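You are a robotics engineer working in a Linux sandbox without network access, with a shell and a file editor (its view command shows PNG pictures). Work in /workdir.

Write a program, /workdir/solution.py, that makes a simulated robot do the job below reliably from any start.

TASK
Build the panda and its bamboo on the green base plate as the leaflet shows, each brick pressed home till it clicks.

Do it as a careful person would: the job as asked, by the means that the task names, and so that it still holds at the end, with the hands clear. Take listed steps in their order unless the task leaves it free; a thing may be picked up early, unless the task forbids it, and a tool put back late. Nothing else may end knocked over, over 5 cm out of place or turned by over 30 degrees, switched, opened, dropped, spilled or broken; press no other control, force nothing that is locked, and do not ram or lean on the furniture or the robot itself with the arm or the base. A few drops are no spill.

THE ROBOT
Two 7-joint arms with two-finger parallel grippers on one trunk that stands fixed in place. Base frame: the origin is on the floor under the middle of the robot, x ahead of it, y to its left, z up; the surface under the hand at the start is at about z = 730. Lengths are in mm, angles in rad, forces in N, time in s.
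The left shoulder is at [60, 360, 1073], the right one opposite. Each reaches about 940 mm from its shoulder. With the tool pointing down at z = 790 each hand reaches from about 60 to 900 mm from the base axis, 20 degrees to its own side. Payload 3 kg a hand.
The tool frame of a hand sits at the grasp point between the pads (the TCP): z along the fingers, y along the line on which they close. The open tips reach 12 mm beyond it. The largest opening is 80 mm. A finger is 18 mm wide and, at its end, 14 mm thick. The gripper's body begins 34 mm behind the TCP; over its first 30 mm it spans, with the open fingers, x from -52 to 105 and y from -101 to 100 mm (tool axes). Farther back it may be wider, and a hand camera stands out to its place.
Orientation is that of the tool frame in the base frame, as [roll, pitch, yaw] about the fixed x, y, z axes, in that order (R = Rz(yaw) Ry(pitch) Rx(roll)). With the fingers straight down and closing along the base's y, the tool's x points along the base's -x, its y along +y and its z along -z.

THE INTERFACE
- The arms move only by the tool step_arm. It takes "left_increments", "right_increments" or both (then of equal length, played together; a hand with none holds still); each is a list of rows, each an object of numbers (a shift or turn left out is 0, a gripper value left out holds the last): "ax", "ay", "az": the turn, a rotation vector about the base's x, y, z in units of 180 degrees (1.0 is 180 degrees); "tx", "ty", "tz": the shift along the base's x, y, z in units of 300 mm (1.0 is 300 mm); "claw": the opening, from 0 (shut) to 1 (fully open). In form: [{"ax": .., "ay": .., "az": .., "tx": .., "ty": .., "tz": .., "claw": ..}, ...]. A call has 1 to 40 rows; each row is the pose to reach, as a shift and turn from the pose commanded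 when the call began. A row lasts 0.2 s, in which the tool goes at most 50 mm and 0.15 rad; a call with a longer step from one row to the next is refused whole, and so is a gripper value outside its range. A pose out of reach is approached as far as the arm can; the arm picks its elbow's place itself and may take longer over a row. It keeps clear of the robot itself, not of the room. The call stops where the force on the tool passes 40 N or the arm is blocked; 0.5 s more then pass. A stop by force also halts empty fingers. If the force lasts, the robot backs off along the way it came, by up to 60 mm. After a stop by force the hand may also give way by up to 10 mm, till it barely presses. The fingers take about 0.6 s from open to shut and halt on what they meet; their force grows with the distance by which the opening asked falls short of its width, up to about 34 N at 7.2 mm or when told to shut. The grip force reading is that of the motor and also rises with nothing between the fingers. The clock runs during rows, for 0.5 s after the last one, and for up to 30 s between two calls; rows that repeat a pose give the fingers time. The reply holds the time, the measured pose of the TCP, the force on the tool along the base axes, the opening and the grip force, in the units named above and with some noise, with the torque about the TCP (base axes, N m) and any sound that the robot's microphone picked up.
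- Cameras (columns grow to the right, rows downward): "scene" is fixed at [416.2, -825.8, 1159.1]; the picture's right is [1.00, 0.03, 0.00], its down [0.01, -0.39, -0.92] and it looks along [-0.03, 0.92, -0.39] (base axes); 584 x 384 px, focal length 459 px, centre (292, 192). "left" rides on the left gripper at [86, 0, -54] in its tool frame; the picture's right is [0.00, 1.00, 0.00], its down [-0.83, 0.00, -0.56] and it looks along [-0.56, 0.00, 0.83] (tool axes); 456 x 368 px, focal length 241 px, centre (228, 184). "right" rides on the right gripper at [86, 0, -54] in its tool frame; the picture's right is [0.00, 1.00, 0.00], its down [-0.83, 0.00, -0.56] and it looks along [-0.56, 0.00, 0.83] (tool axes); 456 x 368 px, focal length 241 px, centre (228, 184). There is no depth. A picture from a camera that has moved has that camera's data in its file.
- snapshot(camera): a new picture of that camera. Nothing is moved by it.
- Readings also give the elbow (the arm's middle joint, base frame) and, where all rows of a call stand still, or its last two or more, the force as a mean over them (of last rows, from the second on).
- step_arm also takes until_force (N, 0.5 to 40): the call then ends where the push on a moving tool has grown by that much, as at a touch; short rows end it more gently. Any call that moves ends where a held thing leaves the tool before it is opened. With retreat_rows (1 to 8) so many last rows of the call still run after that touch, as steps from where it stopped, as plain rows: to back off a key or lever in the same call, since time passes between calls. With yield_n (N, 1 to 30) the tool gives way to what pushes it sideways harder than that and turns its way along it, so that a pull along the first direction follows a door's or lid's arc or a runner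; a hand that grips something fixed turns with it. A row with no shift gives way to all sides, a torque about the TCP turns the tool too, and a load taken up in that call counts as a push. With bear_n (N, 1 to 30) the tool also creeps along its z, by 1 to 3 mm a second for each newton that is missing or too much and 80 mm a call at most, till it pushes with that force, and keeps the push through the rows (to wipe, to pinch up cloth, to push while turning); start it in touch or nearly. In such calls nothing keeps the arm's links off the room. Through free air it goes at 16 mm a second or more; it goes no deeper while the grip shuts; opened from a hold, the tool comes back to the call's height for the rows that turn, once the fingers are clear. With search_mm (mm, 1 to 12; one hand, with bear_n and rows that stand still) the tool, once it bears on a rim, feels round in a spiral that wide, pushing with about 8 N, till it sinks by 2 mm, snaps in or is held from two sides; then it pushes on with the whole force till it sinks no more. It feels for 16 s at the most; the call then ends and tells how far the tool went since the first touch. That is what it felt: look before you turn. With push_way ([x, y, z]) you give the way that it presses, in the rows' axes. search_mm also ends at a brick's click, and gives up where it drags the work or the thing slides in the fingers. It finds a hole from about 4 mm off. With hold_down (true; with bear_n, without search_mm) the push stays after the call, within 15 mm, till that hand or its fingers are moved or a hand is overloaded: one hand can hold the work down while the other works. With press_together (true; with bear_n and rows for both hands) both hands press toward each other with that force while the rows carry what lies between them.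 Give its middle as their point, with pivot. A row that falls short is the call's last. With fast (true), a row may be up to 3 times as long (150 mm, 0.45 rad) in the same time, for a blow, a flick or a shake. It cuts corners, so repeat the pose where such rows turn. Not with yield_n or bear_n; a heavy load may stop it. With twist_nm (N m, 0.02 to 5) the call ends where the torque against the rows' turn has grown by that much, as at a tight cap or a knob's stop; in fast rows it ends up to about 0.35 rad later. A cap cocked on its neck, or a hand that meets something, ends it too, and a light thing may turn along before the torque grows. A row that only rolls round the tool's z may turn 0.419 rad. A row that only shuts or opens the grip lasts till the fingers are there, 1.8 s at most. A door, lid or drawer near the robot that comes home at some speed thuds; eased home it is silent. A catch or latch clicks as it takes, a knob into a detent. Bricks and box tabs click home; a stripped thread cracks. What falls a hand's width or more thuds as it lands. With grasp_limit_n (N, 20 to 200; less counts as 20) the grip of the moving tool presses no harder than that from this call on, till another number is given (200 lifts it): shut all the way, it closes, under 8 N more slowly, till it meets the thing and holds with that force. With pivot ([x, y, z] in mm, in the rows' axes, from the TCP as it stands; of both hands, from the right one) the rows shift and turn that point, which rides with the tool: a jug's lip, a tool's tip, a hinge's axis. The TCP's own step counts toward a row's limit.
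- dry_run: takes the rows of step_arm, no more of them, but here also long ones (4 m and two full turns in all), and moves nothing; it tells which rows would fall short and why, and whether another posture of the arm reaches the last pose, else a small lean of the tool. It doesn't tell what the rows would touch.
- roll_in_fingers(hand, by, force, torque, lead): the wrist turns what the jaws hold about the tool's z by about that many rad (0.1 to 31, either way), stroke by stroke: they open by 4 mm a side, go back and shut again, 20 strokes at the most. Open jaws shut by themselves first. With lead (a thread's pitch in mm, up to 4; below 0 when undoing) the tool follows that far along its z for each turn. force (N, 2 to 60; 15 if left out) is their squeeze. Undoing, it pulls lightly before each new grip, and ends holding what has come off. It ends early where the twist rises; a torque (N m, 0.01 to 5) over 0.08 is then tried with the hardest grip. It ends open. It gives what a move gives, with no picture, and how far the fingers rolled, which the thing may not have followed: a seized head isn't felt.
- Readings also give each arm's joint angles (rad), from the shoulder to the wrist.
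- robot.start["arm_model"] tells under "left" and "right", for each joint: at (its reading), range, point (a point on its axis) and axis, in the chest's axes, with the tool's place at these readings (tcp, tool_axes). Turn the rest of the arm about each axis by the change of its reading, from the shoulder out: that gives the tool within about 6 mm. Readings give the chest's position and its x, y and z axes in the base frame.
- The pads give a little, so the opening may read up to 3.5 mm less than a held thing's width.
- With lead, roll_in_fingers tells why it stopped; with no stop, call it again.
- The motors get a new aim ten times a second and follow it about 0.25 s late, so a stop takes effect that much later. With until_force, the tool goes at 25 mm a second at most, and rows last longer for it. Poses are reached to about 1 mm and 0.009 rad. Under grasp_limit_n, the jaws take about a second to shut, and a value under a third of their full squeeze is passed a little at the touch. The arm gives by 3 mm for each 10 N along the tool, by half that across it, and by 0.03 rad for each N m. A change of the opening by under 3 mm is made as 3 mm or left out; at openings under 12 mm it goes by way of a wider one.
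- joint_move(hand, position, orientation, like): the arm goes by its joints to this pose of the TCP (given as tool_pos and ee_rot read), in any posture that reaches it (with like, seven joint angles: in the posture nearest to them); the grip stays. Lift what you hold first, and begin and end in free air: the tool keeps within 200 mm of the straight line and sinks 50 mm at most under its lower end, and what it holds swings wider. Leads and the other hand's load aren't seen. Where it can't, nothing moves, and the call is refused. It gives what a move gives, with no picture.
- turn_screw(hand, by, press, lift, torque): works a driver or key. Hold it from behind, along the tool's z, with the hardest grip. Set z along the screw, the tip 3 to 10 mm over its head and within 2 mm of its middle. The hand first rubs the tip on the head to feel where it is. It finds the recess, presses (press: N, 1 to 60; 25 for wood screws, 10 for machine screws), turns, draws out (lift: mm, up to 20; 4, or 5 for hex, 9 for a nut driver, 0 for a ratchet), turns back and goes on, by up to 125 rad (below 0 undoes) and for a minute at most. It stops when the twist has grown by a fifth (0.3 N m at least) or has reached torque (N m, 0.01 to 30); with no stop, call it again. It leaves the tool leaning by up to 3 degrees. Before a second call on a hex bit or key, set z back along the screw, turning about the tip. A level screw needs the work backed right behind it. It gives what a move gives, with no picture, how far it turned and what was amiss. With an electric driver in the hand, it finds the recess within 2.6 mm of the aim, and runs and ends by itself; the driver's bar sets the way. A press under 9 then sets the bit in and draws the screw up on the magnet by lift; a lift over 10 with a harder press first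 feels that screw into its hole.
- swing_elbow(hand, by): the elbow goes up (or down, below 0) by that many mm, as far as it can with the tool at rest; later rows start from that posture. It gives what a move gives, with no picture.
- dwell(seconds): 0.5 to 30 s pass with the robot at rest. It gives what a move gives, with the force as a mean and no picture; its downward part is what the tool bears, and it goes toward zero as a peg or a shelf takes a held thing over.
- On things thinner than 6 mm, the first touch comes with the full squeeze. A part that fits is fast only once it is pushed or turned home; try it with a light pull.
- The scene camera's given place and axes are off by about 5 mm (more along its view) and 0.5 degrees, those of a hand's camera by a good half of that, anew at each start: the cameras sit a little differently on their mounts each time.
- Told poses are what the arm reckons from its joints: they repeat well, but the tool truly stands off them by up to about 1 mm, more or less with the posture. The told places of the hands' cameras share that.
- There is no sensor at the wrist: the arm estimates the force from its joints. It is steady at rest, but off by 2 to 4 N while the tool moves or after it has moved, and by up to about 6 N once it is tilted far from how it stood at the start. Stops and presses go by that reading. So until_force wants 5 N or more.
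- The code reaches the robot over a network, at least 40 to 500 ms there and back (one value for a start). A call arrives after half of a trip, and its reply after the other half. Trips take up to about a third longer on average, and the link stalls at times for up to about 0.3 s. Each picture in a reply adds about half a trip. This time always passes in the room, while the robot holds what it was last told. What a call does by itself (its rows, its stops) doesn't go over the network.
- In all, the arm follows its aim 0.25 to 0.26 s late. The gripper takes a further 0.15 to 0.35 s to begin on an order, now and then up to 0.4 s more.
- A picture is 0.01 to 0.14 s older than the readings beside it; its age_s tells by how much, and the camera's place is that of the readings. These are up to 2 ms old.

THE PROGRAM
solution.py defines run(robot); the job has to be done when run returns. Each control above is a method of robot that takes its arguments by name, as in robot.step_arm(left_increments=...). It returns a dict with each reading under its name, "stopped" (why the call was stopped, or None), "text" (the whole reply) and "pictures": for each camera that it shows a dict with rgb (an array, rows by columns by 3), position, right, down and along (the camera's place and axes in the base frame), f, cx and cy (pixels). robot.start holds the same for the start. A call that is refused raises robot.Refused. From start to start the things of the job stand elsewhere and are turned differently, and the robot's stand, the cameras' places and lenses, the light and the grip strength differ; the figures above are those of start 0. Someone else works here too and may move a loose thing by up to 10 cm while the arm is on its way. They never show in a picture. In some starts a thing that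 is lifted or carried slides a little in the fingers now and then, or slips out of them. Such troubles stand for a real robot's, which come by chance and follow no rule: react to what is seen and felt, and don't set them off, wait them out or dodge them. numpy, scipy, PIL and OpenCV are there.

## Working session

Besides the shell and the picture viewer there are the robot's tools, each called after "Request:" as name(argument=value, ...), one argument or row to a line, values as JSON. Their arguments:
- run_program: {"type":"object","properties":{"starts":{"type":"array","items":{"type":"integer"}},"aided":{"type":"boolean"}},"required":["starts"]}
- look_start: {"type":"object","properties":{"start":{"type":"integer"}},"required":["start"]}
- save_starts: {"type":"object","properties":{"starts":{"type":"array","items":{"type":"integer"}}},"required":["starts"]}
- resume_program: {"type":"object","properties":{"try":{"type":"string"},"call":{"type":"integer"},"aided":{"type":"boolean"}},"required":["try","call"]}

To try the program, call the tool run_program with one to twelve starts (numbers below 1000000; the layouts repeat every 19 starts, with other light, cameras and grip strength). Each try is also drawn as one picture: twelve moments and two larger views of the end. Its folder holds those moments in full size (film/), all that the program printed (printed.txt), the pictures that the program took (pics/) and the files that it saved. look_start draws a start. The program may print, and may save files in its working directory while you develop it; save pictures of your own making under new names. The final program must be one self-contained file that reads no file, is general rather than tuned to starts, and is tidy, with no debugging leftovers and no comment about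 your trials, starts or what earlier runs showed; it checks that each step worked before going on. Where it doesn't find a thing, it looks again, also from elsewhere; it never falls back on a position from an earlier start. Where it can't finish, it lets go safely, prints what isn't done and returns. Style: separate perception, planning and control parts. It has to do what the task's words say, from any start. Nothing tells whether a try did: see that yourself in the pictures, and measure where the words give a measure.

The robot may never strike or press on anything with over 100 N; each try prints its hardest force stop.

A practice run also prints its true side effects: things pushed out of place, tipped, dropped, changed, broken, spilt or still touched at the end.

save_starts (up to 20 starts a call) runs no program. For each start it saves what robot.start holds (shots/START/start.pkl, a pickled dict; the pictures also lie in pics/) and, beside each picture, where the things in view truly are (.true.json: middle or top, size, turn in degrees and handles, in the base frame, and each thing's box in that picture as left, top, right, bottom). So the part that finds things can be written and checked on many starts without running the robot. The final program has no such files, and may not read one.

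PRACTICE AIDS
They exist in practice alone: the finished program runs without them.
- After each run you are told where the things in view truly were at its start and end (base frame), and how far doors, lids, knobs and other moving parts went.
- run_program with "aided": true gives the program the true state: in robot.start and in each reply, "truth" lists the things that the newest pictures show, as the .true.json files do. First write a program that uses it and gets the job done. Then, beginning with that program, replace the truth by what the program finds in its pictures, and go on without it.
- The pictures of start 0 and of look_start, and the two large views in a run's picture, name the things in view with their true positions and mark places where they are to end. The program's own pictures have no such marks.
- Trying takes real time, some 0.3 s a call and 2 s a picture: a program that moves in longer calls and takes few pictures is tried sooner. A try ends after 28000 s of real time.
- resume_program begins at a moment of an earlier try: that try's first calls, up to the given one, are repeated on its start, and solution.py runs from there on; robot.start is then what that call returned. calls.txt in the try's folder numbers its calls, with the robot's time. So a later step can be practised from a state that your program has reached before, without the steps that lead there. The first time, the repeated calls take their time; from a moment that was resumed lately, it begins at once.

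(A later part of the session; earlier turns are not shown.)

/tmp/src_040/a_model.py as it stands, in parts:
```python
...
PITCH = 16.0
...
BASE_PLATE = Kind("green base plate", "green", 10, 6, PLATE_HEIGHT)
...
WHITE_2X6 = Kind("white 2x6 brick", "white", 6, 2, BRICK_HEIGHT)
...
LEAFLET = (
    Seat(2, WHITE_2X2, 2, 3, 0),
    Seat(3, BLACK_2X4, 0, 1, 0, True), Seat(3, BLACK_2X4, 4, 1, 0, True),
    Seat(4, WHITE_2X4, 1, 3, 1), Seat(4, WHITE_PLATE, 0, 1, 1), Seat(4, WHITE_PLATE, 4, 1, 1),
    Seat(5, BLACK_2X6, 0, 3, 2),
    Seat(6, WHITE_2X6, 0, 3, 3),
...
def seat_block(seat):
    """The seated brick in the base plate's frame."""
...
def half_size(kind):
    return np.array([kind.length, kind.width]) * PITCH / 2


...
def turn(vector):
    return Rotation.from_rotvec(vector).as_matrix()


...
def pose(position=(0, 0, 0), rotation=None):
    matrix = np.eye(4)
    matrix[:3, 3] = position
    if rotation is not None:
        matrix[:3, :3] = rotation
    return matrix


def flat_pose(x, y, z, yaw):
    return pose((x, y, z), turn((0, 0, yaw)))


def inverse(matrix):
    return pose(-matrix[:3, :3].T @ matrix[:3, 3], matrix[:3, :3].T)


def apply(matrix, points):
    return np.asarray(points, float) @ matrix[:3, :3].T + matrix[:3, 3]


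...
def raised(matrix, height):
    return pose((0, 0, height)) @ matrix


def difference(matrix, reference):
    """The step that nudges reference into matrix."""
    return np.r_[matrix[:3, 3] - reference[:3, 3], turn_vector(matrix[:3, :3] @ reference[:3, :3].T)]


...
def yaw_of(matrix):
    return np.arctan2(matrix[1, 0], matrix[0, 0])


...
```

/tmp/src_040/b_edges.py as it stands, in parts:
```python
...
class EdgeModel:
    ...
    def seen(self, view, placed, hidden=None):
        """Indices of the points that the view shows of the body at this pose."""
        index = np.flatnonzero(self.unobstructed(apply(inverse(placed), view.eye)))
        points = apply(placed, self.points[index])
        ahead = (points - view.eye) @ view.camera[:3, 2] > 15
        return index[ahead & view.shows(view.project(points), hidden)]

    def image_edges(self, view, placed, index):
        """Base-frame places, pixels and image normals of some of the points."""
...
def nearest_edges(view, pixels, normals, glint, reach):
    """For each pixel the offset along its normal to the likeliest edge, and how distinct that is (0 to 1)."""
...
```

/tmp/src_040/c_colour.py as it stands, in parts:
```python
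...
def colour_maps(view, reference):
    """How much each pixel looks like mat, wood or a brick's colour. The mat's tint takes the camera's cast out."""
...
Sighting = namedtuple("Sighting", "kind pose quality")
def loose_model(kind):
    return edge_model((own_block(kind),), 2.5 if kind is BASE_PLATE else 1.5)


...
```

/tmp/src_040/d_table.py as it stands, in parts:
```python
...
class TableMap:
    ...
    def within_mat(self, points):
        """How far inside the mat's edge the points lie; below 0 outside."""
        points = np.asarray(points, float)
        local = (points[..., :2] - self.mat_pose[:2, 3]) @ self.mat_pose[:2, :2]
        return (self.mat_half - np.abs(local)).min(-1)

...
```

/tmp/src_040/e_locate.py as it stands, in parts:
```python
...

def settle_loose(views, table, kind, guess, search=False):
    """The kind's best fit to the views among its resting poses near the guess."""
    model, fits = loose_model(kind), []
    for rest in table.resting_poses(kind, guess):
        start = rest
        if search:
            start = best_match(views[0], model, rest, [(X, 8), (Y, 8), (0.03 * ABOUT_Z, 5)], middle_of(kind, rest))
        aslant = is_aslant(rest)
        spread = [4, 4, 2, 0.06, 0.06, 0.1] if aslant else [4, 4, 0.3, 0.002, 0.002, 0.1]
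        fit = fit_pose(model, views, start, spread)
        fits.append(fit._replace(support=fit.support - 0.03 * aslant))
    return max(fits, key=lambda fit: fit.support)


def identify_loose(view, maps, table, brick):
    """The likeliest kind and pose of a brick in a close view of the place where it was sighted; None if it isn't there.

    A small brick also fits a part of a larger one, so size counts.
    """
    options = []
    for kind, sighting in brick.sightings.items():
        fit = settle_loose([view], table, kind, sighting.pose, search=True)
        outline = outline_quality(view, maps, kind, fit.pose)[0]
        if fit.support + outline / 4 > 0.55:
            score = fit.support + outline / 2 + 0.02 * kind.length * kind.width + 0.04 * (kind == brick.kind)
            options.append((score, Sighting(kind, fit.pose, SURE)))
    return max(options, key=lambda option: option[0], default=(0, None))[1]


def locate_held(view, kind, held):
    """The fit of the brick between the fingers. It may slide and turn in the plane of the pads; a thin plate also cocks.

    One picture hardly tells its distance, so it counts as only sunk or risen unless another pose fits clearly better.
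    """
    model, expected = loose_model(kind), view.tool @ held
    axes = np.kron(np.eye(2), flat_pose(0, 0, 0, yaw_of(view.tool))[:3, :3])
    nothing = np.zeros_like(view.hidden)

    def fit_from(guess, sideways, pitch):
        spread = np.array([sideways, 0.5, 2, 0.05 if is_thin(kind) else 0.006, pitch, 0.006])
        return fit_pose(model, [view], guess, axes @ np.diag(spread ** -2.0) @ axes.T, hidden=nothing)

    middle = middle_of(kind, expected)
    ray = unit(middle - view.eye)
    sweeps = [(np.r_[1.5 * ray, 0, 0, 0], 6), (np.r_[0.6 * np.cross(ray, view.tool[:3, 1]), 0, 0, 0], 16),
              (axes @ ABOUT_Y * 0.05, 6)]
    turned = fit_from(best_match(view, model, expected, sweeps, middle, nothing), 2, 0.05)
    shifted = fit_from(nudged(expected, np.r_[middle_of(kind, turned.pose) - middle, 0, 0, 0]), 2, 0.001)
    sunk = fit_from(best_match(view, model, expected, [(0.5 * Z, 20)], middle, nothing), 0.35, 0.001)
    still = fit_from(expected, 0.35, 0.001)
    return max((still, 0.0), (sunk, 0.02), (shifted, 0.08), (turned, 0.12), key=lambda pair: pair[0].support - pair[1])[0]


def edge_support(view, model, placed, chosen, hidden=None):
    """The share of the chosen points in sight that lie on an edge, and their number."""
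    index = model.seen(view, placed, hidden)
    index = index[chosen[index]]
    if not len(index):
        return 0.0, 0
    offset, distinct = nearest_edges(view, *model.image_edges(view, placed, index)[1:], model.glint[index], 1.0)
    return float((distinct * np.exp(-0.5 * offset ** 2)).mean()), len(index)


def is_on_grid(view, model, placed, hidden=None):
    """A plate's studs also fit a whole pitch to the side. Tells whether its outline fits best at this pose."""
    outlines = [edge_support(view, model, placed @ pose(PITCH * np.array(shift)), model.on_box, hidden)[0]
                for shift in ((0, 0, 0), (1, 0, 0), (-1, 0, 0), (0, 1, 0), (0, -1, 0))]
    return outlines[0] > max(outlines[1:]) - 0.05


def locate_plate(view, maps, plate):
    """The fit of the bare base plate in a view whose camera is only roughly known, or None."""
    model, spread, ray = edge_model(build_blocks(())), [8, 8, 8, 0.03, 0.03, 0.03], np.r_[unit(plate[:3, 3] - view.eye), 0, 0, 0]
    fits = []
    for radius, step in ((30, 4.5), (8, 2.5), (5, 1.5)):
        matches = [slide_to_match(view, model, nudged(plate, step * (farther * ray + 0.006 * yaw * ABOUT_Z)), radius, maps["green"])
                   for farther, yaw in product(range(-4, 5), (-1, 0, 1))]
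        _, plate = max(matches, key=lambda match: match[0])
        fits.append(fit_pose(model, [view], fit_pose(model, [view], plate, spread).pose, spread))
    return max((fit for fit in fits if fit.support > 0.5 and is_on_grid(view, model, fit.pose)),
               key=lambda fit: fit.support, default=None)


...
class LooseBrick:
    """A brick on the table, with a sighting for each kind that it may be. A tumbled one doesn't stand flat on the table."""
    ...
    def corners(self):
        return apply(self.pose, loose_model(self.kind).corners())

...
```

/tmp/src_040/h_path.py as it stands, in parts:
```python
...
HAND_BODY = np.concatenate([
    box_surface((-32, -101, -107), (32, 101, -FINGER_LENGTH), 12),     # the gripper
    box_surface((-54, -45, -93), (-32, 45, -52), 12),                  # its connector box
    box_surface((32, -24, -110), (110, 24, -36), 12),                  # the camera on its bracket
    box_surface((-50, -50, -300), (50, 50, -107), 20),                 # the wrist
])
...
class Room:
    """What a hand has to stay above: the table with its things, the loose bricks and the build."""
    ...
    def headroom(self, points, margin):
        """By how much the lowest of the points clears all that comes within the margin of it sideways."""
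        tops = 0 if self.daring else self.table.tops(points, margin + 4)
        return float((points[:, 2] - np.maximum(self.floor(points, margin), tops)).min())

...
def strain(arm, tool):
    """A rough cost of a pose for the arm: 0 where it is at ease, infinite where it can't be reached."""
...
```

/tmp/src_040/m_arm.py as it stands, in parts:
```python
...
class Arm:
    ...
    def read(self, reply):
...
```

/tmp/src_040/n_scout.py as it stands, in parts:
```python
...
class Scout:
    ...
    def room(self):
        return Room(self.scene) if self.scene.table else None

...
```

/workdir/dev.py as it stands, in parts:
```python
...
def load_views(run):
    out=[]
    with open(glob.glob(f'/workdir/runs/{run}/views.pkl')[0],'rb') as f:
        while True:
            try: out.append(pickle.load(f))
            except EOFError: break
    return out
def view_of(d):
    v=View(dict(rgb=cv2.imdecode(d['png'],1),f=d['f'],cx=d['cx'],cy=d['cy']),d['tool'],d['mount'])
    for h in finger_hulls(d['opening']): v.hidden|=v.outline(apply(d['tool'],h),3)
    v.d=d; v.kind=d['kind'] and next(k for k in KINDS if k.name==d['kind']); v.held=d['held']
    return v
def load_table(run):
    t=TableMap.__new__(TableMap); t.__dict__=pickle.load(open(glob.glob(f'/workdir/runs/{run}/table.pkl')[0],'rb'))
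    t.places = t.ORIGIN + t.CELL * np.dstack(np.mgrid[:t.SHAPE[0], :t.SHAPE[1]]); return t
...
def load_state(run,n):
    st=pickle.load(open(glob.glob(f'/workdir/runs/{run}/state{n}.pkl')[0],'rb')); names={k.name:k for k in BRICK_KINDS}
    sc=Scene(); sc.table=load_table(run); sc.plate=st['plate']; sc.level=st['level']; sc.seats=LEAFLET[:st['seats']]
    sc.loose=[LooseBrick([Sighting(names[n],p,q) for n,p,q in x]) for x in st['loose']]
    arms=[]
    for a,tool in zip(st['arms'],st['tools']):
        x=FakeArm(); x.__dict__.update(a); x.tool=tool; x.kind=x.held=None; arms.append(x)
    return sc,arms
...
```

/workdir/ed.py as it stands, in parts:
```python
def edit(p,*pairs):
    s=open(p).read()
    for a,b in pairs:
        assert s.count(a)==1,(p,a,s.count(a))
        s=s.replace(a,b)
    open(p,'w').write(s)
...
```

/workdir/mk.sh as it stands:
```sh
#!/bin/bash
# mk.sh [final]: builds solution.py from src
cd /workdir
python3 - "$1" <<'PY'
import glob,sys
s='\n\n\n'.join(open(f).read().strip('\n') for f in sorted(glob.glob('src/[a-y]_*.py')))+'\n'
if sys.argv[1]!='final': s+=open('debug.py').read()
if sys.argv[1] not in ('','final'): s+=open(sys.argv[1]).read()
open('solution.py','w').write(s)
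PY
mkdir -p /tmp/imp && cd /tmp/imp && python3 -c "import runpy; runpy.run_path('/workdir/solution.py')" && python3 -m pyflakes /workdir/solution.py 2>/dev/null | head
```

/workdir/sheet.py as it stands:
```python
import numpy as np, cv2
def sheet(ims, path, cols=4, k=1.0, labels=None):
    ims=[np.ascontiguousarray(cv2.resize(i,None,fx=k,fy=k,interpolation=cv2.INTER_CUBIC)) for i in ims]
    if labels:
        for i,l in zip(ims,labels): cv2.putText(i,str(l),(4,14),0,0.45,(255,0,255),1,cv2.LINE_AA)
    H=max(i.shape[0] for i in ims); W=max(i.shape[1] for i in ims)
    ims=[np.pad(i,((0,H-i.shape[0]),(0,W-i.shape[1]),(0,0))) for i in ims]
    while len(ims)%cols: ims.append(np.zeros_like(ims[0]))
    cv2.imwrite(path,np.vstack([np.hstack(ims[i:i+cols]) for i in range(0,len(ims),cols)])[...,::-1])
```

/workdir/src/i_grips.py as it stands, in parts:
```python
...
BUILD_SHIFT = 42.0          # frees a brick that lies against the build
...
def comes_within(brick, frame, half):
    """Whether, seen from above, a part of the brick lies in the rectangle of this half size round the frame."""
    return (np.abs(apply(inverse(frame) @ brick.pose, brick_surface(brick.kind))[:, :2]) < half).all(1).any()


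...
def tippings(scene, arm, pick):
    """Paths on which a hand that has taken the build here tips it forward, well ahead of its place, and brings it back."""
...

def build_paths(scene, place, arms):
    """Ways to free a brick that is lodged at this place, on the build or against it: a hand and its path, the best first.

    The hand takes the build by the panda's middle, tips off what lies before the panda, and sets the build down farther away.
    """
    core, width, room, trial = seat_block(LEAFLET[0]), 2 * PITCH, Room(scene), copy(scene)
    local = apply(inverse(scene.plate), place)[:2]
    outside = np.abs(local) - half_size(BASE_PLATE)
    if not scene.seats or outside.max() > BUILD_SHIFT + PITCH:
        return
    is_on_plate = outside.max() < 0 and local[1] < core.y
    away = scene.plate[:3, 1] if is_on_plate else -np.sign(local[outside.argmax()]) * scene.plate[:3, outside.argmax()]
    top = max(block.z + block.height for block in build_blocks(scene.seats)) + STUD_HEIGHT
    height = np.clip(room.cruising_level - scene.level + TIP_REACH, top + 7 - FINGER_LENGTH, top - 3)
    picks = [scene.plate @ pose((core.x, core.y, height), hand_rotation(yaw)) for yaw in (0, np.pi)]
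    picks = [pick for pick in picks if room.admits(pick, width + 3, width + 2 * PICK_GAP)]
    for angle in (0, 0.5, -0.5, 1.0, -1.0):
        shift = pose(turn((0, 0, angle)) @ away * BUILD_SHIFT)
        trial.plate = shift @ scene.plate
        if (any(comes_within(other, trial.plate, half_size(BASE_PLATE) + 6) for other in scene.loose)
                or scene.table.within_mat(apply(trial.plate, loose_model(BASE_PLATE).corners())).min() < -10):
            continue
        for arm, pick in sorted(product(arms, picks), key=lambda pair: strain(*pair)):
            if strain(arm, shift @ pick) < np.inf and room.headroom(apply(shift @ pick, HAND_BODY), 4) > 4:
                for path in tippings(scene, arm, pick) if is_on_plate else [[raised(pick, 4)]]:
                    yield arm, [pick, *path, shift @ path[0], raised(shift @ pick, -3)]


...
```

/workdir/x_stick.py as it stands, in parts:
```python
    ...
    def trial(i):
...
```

```bash
cd /workdir; cp -r src /tmp/src_044; cat > t.py <<'E'
from ed import *
edit('src/e_locate.py',
('''def settle_loose(views, table, kind, guess, search=False):''',
'''def edge_support(view, model, placed, chosen, hidden=None):
    """The share of the chosen points in sight that lie on an edge."""
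    index = model.seen(view, placed, hidden)
    index = index[chosen[index]]
    if not len(index):
        return 0.0
    offset, distinct = nearest_edges(view, *model.image_edges(view, placed, index)[1:], model.glint[index], 1.0)
    return float((distinct * np.exp(-0.5 * offset ** 2)).mean())


def on_its_studs(view, model, placed, hidden=None):
    """Studs also fit a whole pitch to the side. Gives that one of these poses at which the outline fits best."""
    shifted = [placed @ pose(PITCH * np.array(shift)) for shift in ((1, 0, 0), (-1, 0, 0), (0, 1, 0), (0, -1, 0))]
    return max((placed, *shifted), key=lambda at: edge_support(view, model, at, model.on_box, hidden) + 0.05 * (at is placed))


def is_on_grid(view, model, placed, hidden=None):
    return on_its_studs(view, model, placed, hidden) is placed


def settle_loose(views, table, kind, guess, search=False):'''),
('''        fit = settle_loose([view], table, kind, sighting.pose, search=True)
''','''        fit = settle_loose([view], table, kind, sighting.pose, search=True)
        placed = on_its_studs(view, loose_model(kind), fit.pose)
        if placed is not fit.pose:
            fit = settle_loose([view], table, kind, placed)
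'''),
('''    return max((still, 0.0), (sunk, 0.02), (shifted, 0.08), (turned, 0.12), key=lambda pair: pair[0].support - pair[1])[0]
''','''    best = max((still, 0.0), (sunk, 0.02), (shifted, 0.08), (turned, 0.12), key=lambda pair: pair[0].support - pair[1])[0]
    placed = on_its_studs(view, model, best.pose, nothing) if kind.length > 2 else best.pose
    return best if placed is best.pose else fit_from(placed, 0.35, 0.001)
'''))
s=open('src/e_locate.py').read()
a=s.rindex('def edge_support'); b=s.index('def locate_plate')
open('src/e_locate.py','w').write(s[:a]+s[b:])
edit('src/i_grips.py',
('''def build_paths(scene, place, arms):''','''def has_room_for_plate(scene, plate):
    return (scene.table.within_mat(apply(plate, loose_model(BASE_PLATE).corners())).min() >= -10
            and not any(comes_within(brick, plate, half_size(BASE_PLATE) + 6) for brick in scene.loose))


def build_paths(scene, place, arms):'''),
('''    core, width, room, trial = seat_block(LEAFLET[0]), 2 * PITCH, Room(scene), copy(scene)
''','''    core, width, room = seat_block(LEAFLET[0]), 2 * PITCH, Room(scene)
'''),
('''    for angle in (0, 0.5, -0.5, 1.0, -1.0):
        shift = pose(turn((0, 0, angle)) @ away * BUILD_SHIFT)
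        trial.plate = shift @ scene.plate
        if (any(comes_within(other, trial.plate, half_size(BASE_PLATE) + 6) for other in scene.loose)
                or scene.table.within_mat(apply(trial.plate, loose_model(BASE_PLATE).corners())).min() < -10):
            continue
        for arm, pick in sorted(product(arms, picks), key=lambda pair: strain(*pair)):
            if strain(arm, shift @ pick) < np.inf and room.headroom(apply(shift @ pick, HAND_BODY), 4) > 4:
                for path in tippings(scene, arm, pick) if is_on_plate else [[raised(pick, 4)]]:
                    yield arm, [pick, *path, shift @ path[0], raised(shift @ pick, -3)]
''','''    shifts = [pose(turn((0, 0, angle)) @ away * BUILD_SHIFT) for angle in (0, 0.5, -0.5, 1.0, -1.0)]
    shifts = [shift for shift in shifts if has_room_for_plate(scene, shift @ scene.plate)] + ([pose()] if is_on_plate else [])
    for shift, (arm, pick) in product(shifts, sorted(product(arms, picks), key=lambda pair: strain(*pair))):
        if strain(arm, shift @ pick) < np.inf and room.headroom(apply(shift @ pick, HAND_BODY), 4) > 4:
            for path in tippings(scene, arm, pick) if is_on_plate else [[raised(pick, 4)]]:
                yield arm, [pick, *path, shift @ path[0], raised(shift @ pick, -3)]
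'''))
E
python3 t.py; grep -n "edge_support" src/*.py; ./mk.sh; python3 unused.py; ./lg 044_start212 | grep -n "== seat\|SETBACK\|BUILDMOVE\|stray fit\|EXAMINE" | tail -40
```

```text
src/e_locate.py:17:def edge_support(view, model, placed, chosen, hidden=None):
src/e_locate.py:30:    return max((placed, *shifted), key=lambda at: edge_support(view, model, at, model.on_box, hidden) + 0.05 * (at is placed))
unused ['_', 'run']
longest 137 over130 10 lines 2539
329:1526.6 stray fit white 1x2 [458.9 -55.9 835.5] ('0.45', array([458.8, -50.5, 825.9]), 'z', array([-3.1, 0.9, 9.5]))
330:1526.6 EXAMINE True False
332:1526.6 BUILDMOVE begins [-32.8 -21.6 20.1]
333:1526.6 BUILDMOVE [0 0 0] fruitless 16
337:1580.0 stray fit white 1x2 [501.1 -33.1 745.5] ('0.75', array([511.1, -38.8, 756.7]), 'z', array([0.3, 0.1, 10 ]))
338:1580.0 stray fit white 1x2 [557.5 -16 855.9] None
339:1580.0 stray fit white 1x2 [459.3 -56.4 835.5] ('0.45', array([460.9, -48.7, 825.3]), 'z', array([-0.5, 3.4, 9.4]))
340:1580.0 EXAMINE True False
342:1580.0 BUILDMOVE begins [-31.4 -22 20.3]
343:1580.0 BUILDMOVE [0 0 0] fruitless 17
347:1633.3 stray fit white 1x2 [496.9 -37.4 742.1] ('0.77', array([511.4, -38.7, 757.6]), 'z', array([-0., 0., -10]))
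348:1633.3 stray fit white 1x2 [557.2 -16 853.2] None
349:1633.3 stray fit white 1x2 [458.8 -56.6 835.5] ('0.46', array([458.8, -50.5, 825.5]), 'z', array([-3.1, 1 , 9.5]))
350:1633.3 EXAMINE True False
352:1633.3 BUILDMOVE begins [-31.9 -22.5 21.2]
353:1633.3 BUILDMOVE [0 0 0] fruitless 18
357:1686.6 stray fit white 1x2 [504 -31 748.4] ('0.76', array([511.5, -39.1, 757.3]), 'z', array([0 , 0.2, 10 ]))
358:1686.6 stray fit white 1x2 [556 -16 851.4] None
359:1686.6 stray fit white 1x2 [458.1 -56.2 835.5] ('0.41', array([460.6, -50.1, 828.7]), 'z', array([-2.7, 1.8, 9.4]))
360:1686.6 EXAMINE True False
362:1686.6 BUILDMOVE begins [-33 -22.2 20.9]
363:1686.6 BUILDMOVE [0 0 0] fruitless 19
367:1739.9 stray fit white 1x2 [498.4 -34 742.8] ('0.80', array([512 , -39.4, 756.8]), 'z', array([0.6, -0.3, -10 ]))
368:1739.9 stray fit white 1x2 [557.2 -16 853.2] None
369:1739.9 stray fit white 1x2 [458.3 -56.2 835.5] ('0.44', array([459.8, -49.7, 832.1]), 'z', array([-3.5, -1.7, 9.2]))
370:1739.9 EXAMINE True False
372:1739.9 BUILDMOVE begins [-33.4 -22.1 20.4]
373:1739.9 BUILDMOVE [0 0 0] fruitless 20
377:1793.2 stray fit white 1x2 [500.5 -34.8 744.9] ('0.75', array([511.4, -38.7, 757.4]), 'z', array([0.1, 0 , 10 ]))
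378:1793.2 stray fit white 1x2 [556 -16 854.4] None
379:1793.2 stray fit white 1x2 [459.1 -56.7 835.5] ('0.48', array([459.1, -50.6, 825.4]), 'z', array([-3 , 1 , 9.5]))
380:1793.2 EXAMINE True False
382:1793.2 BUILDMOVE begins [-31.6 -22.6 21 ]
383:1793.2 BUILDMOVE [0 0 0] fruitless 21
387:1846.6 stray fit white 1x2 [498.4 -35.2 741.6] ('0.80', array([512 , -39.6, 757.5]), 'z', array([1 , -0.4, -9.9]))
388:1846.6 stray fit white 1x2 [557.2 -16 853.2] None
389:1846.6 stray fit white 1x2 [459.1 -56.6 835.5] ('0.50', array([458.6, -50.7, 826.4]), 'z', array([-3.3, 0.5, 9.4]))
390:1846.6 EXAMINE True False
392:1846.6 BUILDMOVE begins [-32.6 -21.9 21.1]
393:1846.6 BUILDMOVE [0 0 0] fruitless 22
```

```bash
cd /workdir; ./lg 044_start212 | grep  "== seat\|SETBACK" | tail; ls runs/044_start212/state*; cat > t.py <<'E'
exec(open('dev.py').read())
# the aliasing guard on the recorded pictures
vs=load_views('044_start210')
v=view_of(vs[107]); table=load_table('044_start210')
yaw=yaw_of(vs[108]['tool']@vs[108]['held'])
for y in (yaw_of(v.tool),):
    b=LooseBrick([Sighting(WHITE_2X6,flat_pose(513,-76.6,736.1,y),3)])
    s=identify_loose(v,colour_maps(v,v.d['tint']),table,b); print(s.pose[:3,3])
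for n in (108,110,111):
    v=view_of(vs[n]); f=locate_held(v,v.kind,v.held); print(n,f.support,difference(inverse(v.tool)@f.pose,v.held))
n=max(int(re.search(r'state(\d+)',f)[1]) for f in glob.glob('runs/044_start212/state*'))
sc,arms=load_state('044_start212',n)
place=apply(sc.plate,(-32,-22,21))
print([(b.kind.name,apply(inverse(sc.plate),b.pose[:3,3])) for b in sc.loose])
for arm,path in islice(build_paths(sc,place,arms),4): print(arm.side,[p[:3,3] for p in path])
E
python3 t.py
```

```text
 235.9 == seat 5 white 2x2 plate cpu 55 01:05:50 call 124
 336.2 == seat 6 black 2x6 cpu 68 01:08:22 call 187
 370.4 == seat 7 white 2x6 cpu 71 01:09:28 call 209
 395.2 SETBACK INJECTED drop beside the panda B
 484.1 == seat 8 white 2x2 cpu 110 01:13:51 call 263
 538.3 == seat 9 black 1x2 cpu 144 01:16:37 call 279
 604.2 == seat 10 black 1x2 cpu 180 01:20:52 call 301
 658.3 == seat 11 white 1x2 cpu 214 01:23:37 call 316
 703.7 SETBACK INJECTED drop beside the panda G
 779.1 == seat 12 white 1x2 cpu 312 01:31:07 call 359
runs/044_start212/state0.pkl
runs/044_start212/state1.pkl
runs/044_start212/state10.pkl
runs/044_start212/state11.pkl
runs/044_start212/state12.pkl
runs/044_start212/state2.pkl
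runs/044_start212/state3.pkl
runs/044_start212/state4.pkl
runs/044_start212/state5.pkl
runs/044_start212/state6.pkl
runs/044_start212/state7.pkl
runs/044_start212/state8.pkl
runs/044_start212/state9.pkl
[503.3  -70.1  736.22]
108 0.7603422277241411 [-15.7    0.08  -0.4    0.    -0.     0.  ]
110 0.7370724887519239 [-15.77  -0.06  -0.04   0.    -0.     0.  ]
111 0.7291541511646005 [-15.79  -0.02  -0.04   0.     0.     0.  ]
[('green 2x2 brick', array([-186.44,  186.82,    0.14])), ('green 2x2 brick', array([-175.65,  -60.78,    0.06])), ('black 2x2 brick', array([-191.78, -169.59,    0.15])), ('black 2x2 brick', array([ 161.39, -455.29,   -1.34])), ('orange 2x2 brick', array([  84.4 , -501.04,   -5.77])), ('white 2x6 brick', array([-18.09,  51.12,   6.46])), ('white 1x2 brick', array([-32.36, -21.52,  10.92]))]
right [array([496.55, -73.79, 816.  ]), array([496.55, -73.79, 848.  ]), array([526.4 , -10.47, 848.  ]), array([547.09,  33.41, 869.36]), array([569.56,  81.07, 863.52]), array([547.09,  33.41, 869.36]), array([526.4 , -10.47, 848.  ]), array([496.55, -73.79, 848.  ]), array([496.55, -73.79, 813.  ])]
right [array([496.55, -73.79, 816.  ]), array([496.55, -73.79, 848.  ]), array([562.77, -51.09, 848.  ]), array([608.66, -35.36, 869.36]), array([658.5 , -18.27, 863.52]), array([608.66, -35.36, 869.36]), array([562.77, -51.09, 848.  ]), array([496.55, -73.79, 848.  ]), array([496.55, -73.79, 813.  ])]
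right [array([496.55, -73.79, 816.  ]), array([496.55, -73.79, 848.  ]), array([ 558.96, -105.47,  848.  ]), array([ 602.22, -127.44,  869.36]), array([ 649.2 , -151.29,  863.52]), array([ 602.22, -127.44,  869.36]), array([ 558.96, -105.47,  848.  ]), array([496.55, -73.79, 848.  ]), array([496.55, -73.79, 813.  ])]
right [array([496.55, -73.79, 816.  ]), array([496.55, -73.79, 848.  ]), array([526.4 , -10.47, 848.  ]), array([541.77,  22.14, 866.64]), array([559.03,  58.73, 869.77]), array([541.77,  22.14, 866.64]), array([526.4 , -10.47, 848.  ]), array([496.55, -73.79, 848.  ]), array([496.55, -73.79, 813.  ])]
```

```bash
cd /workdir; ./mk.sh; python3 -c "
import cv2; im=cv2.imread('runs/043_start200/film.png'); print(im.shape)"
```

```text
(1000, 1280, 3)
```

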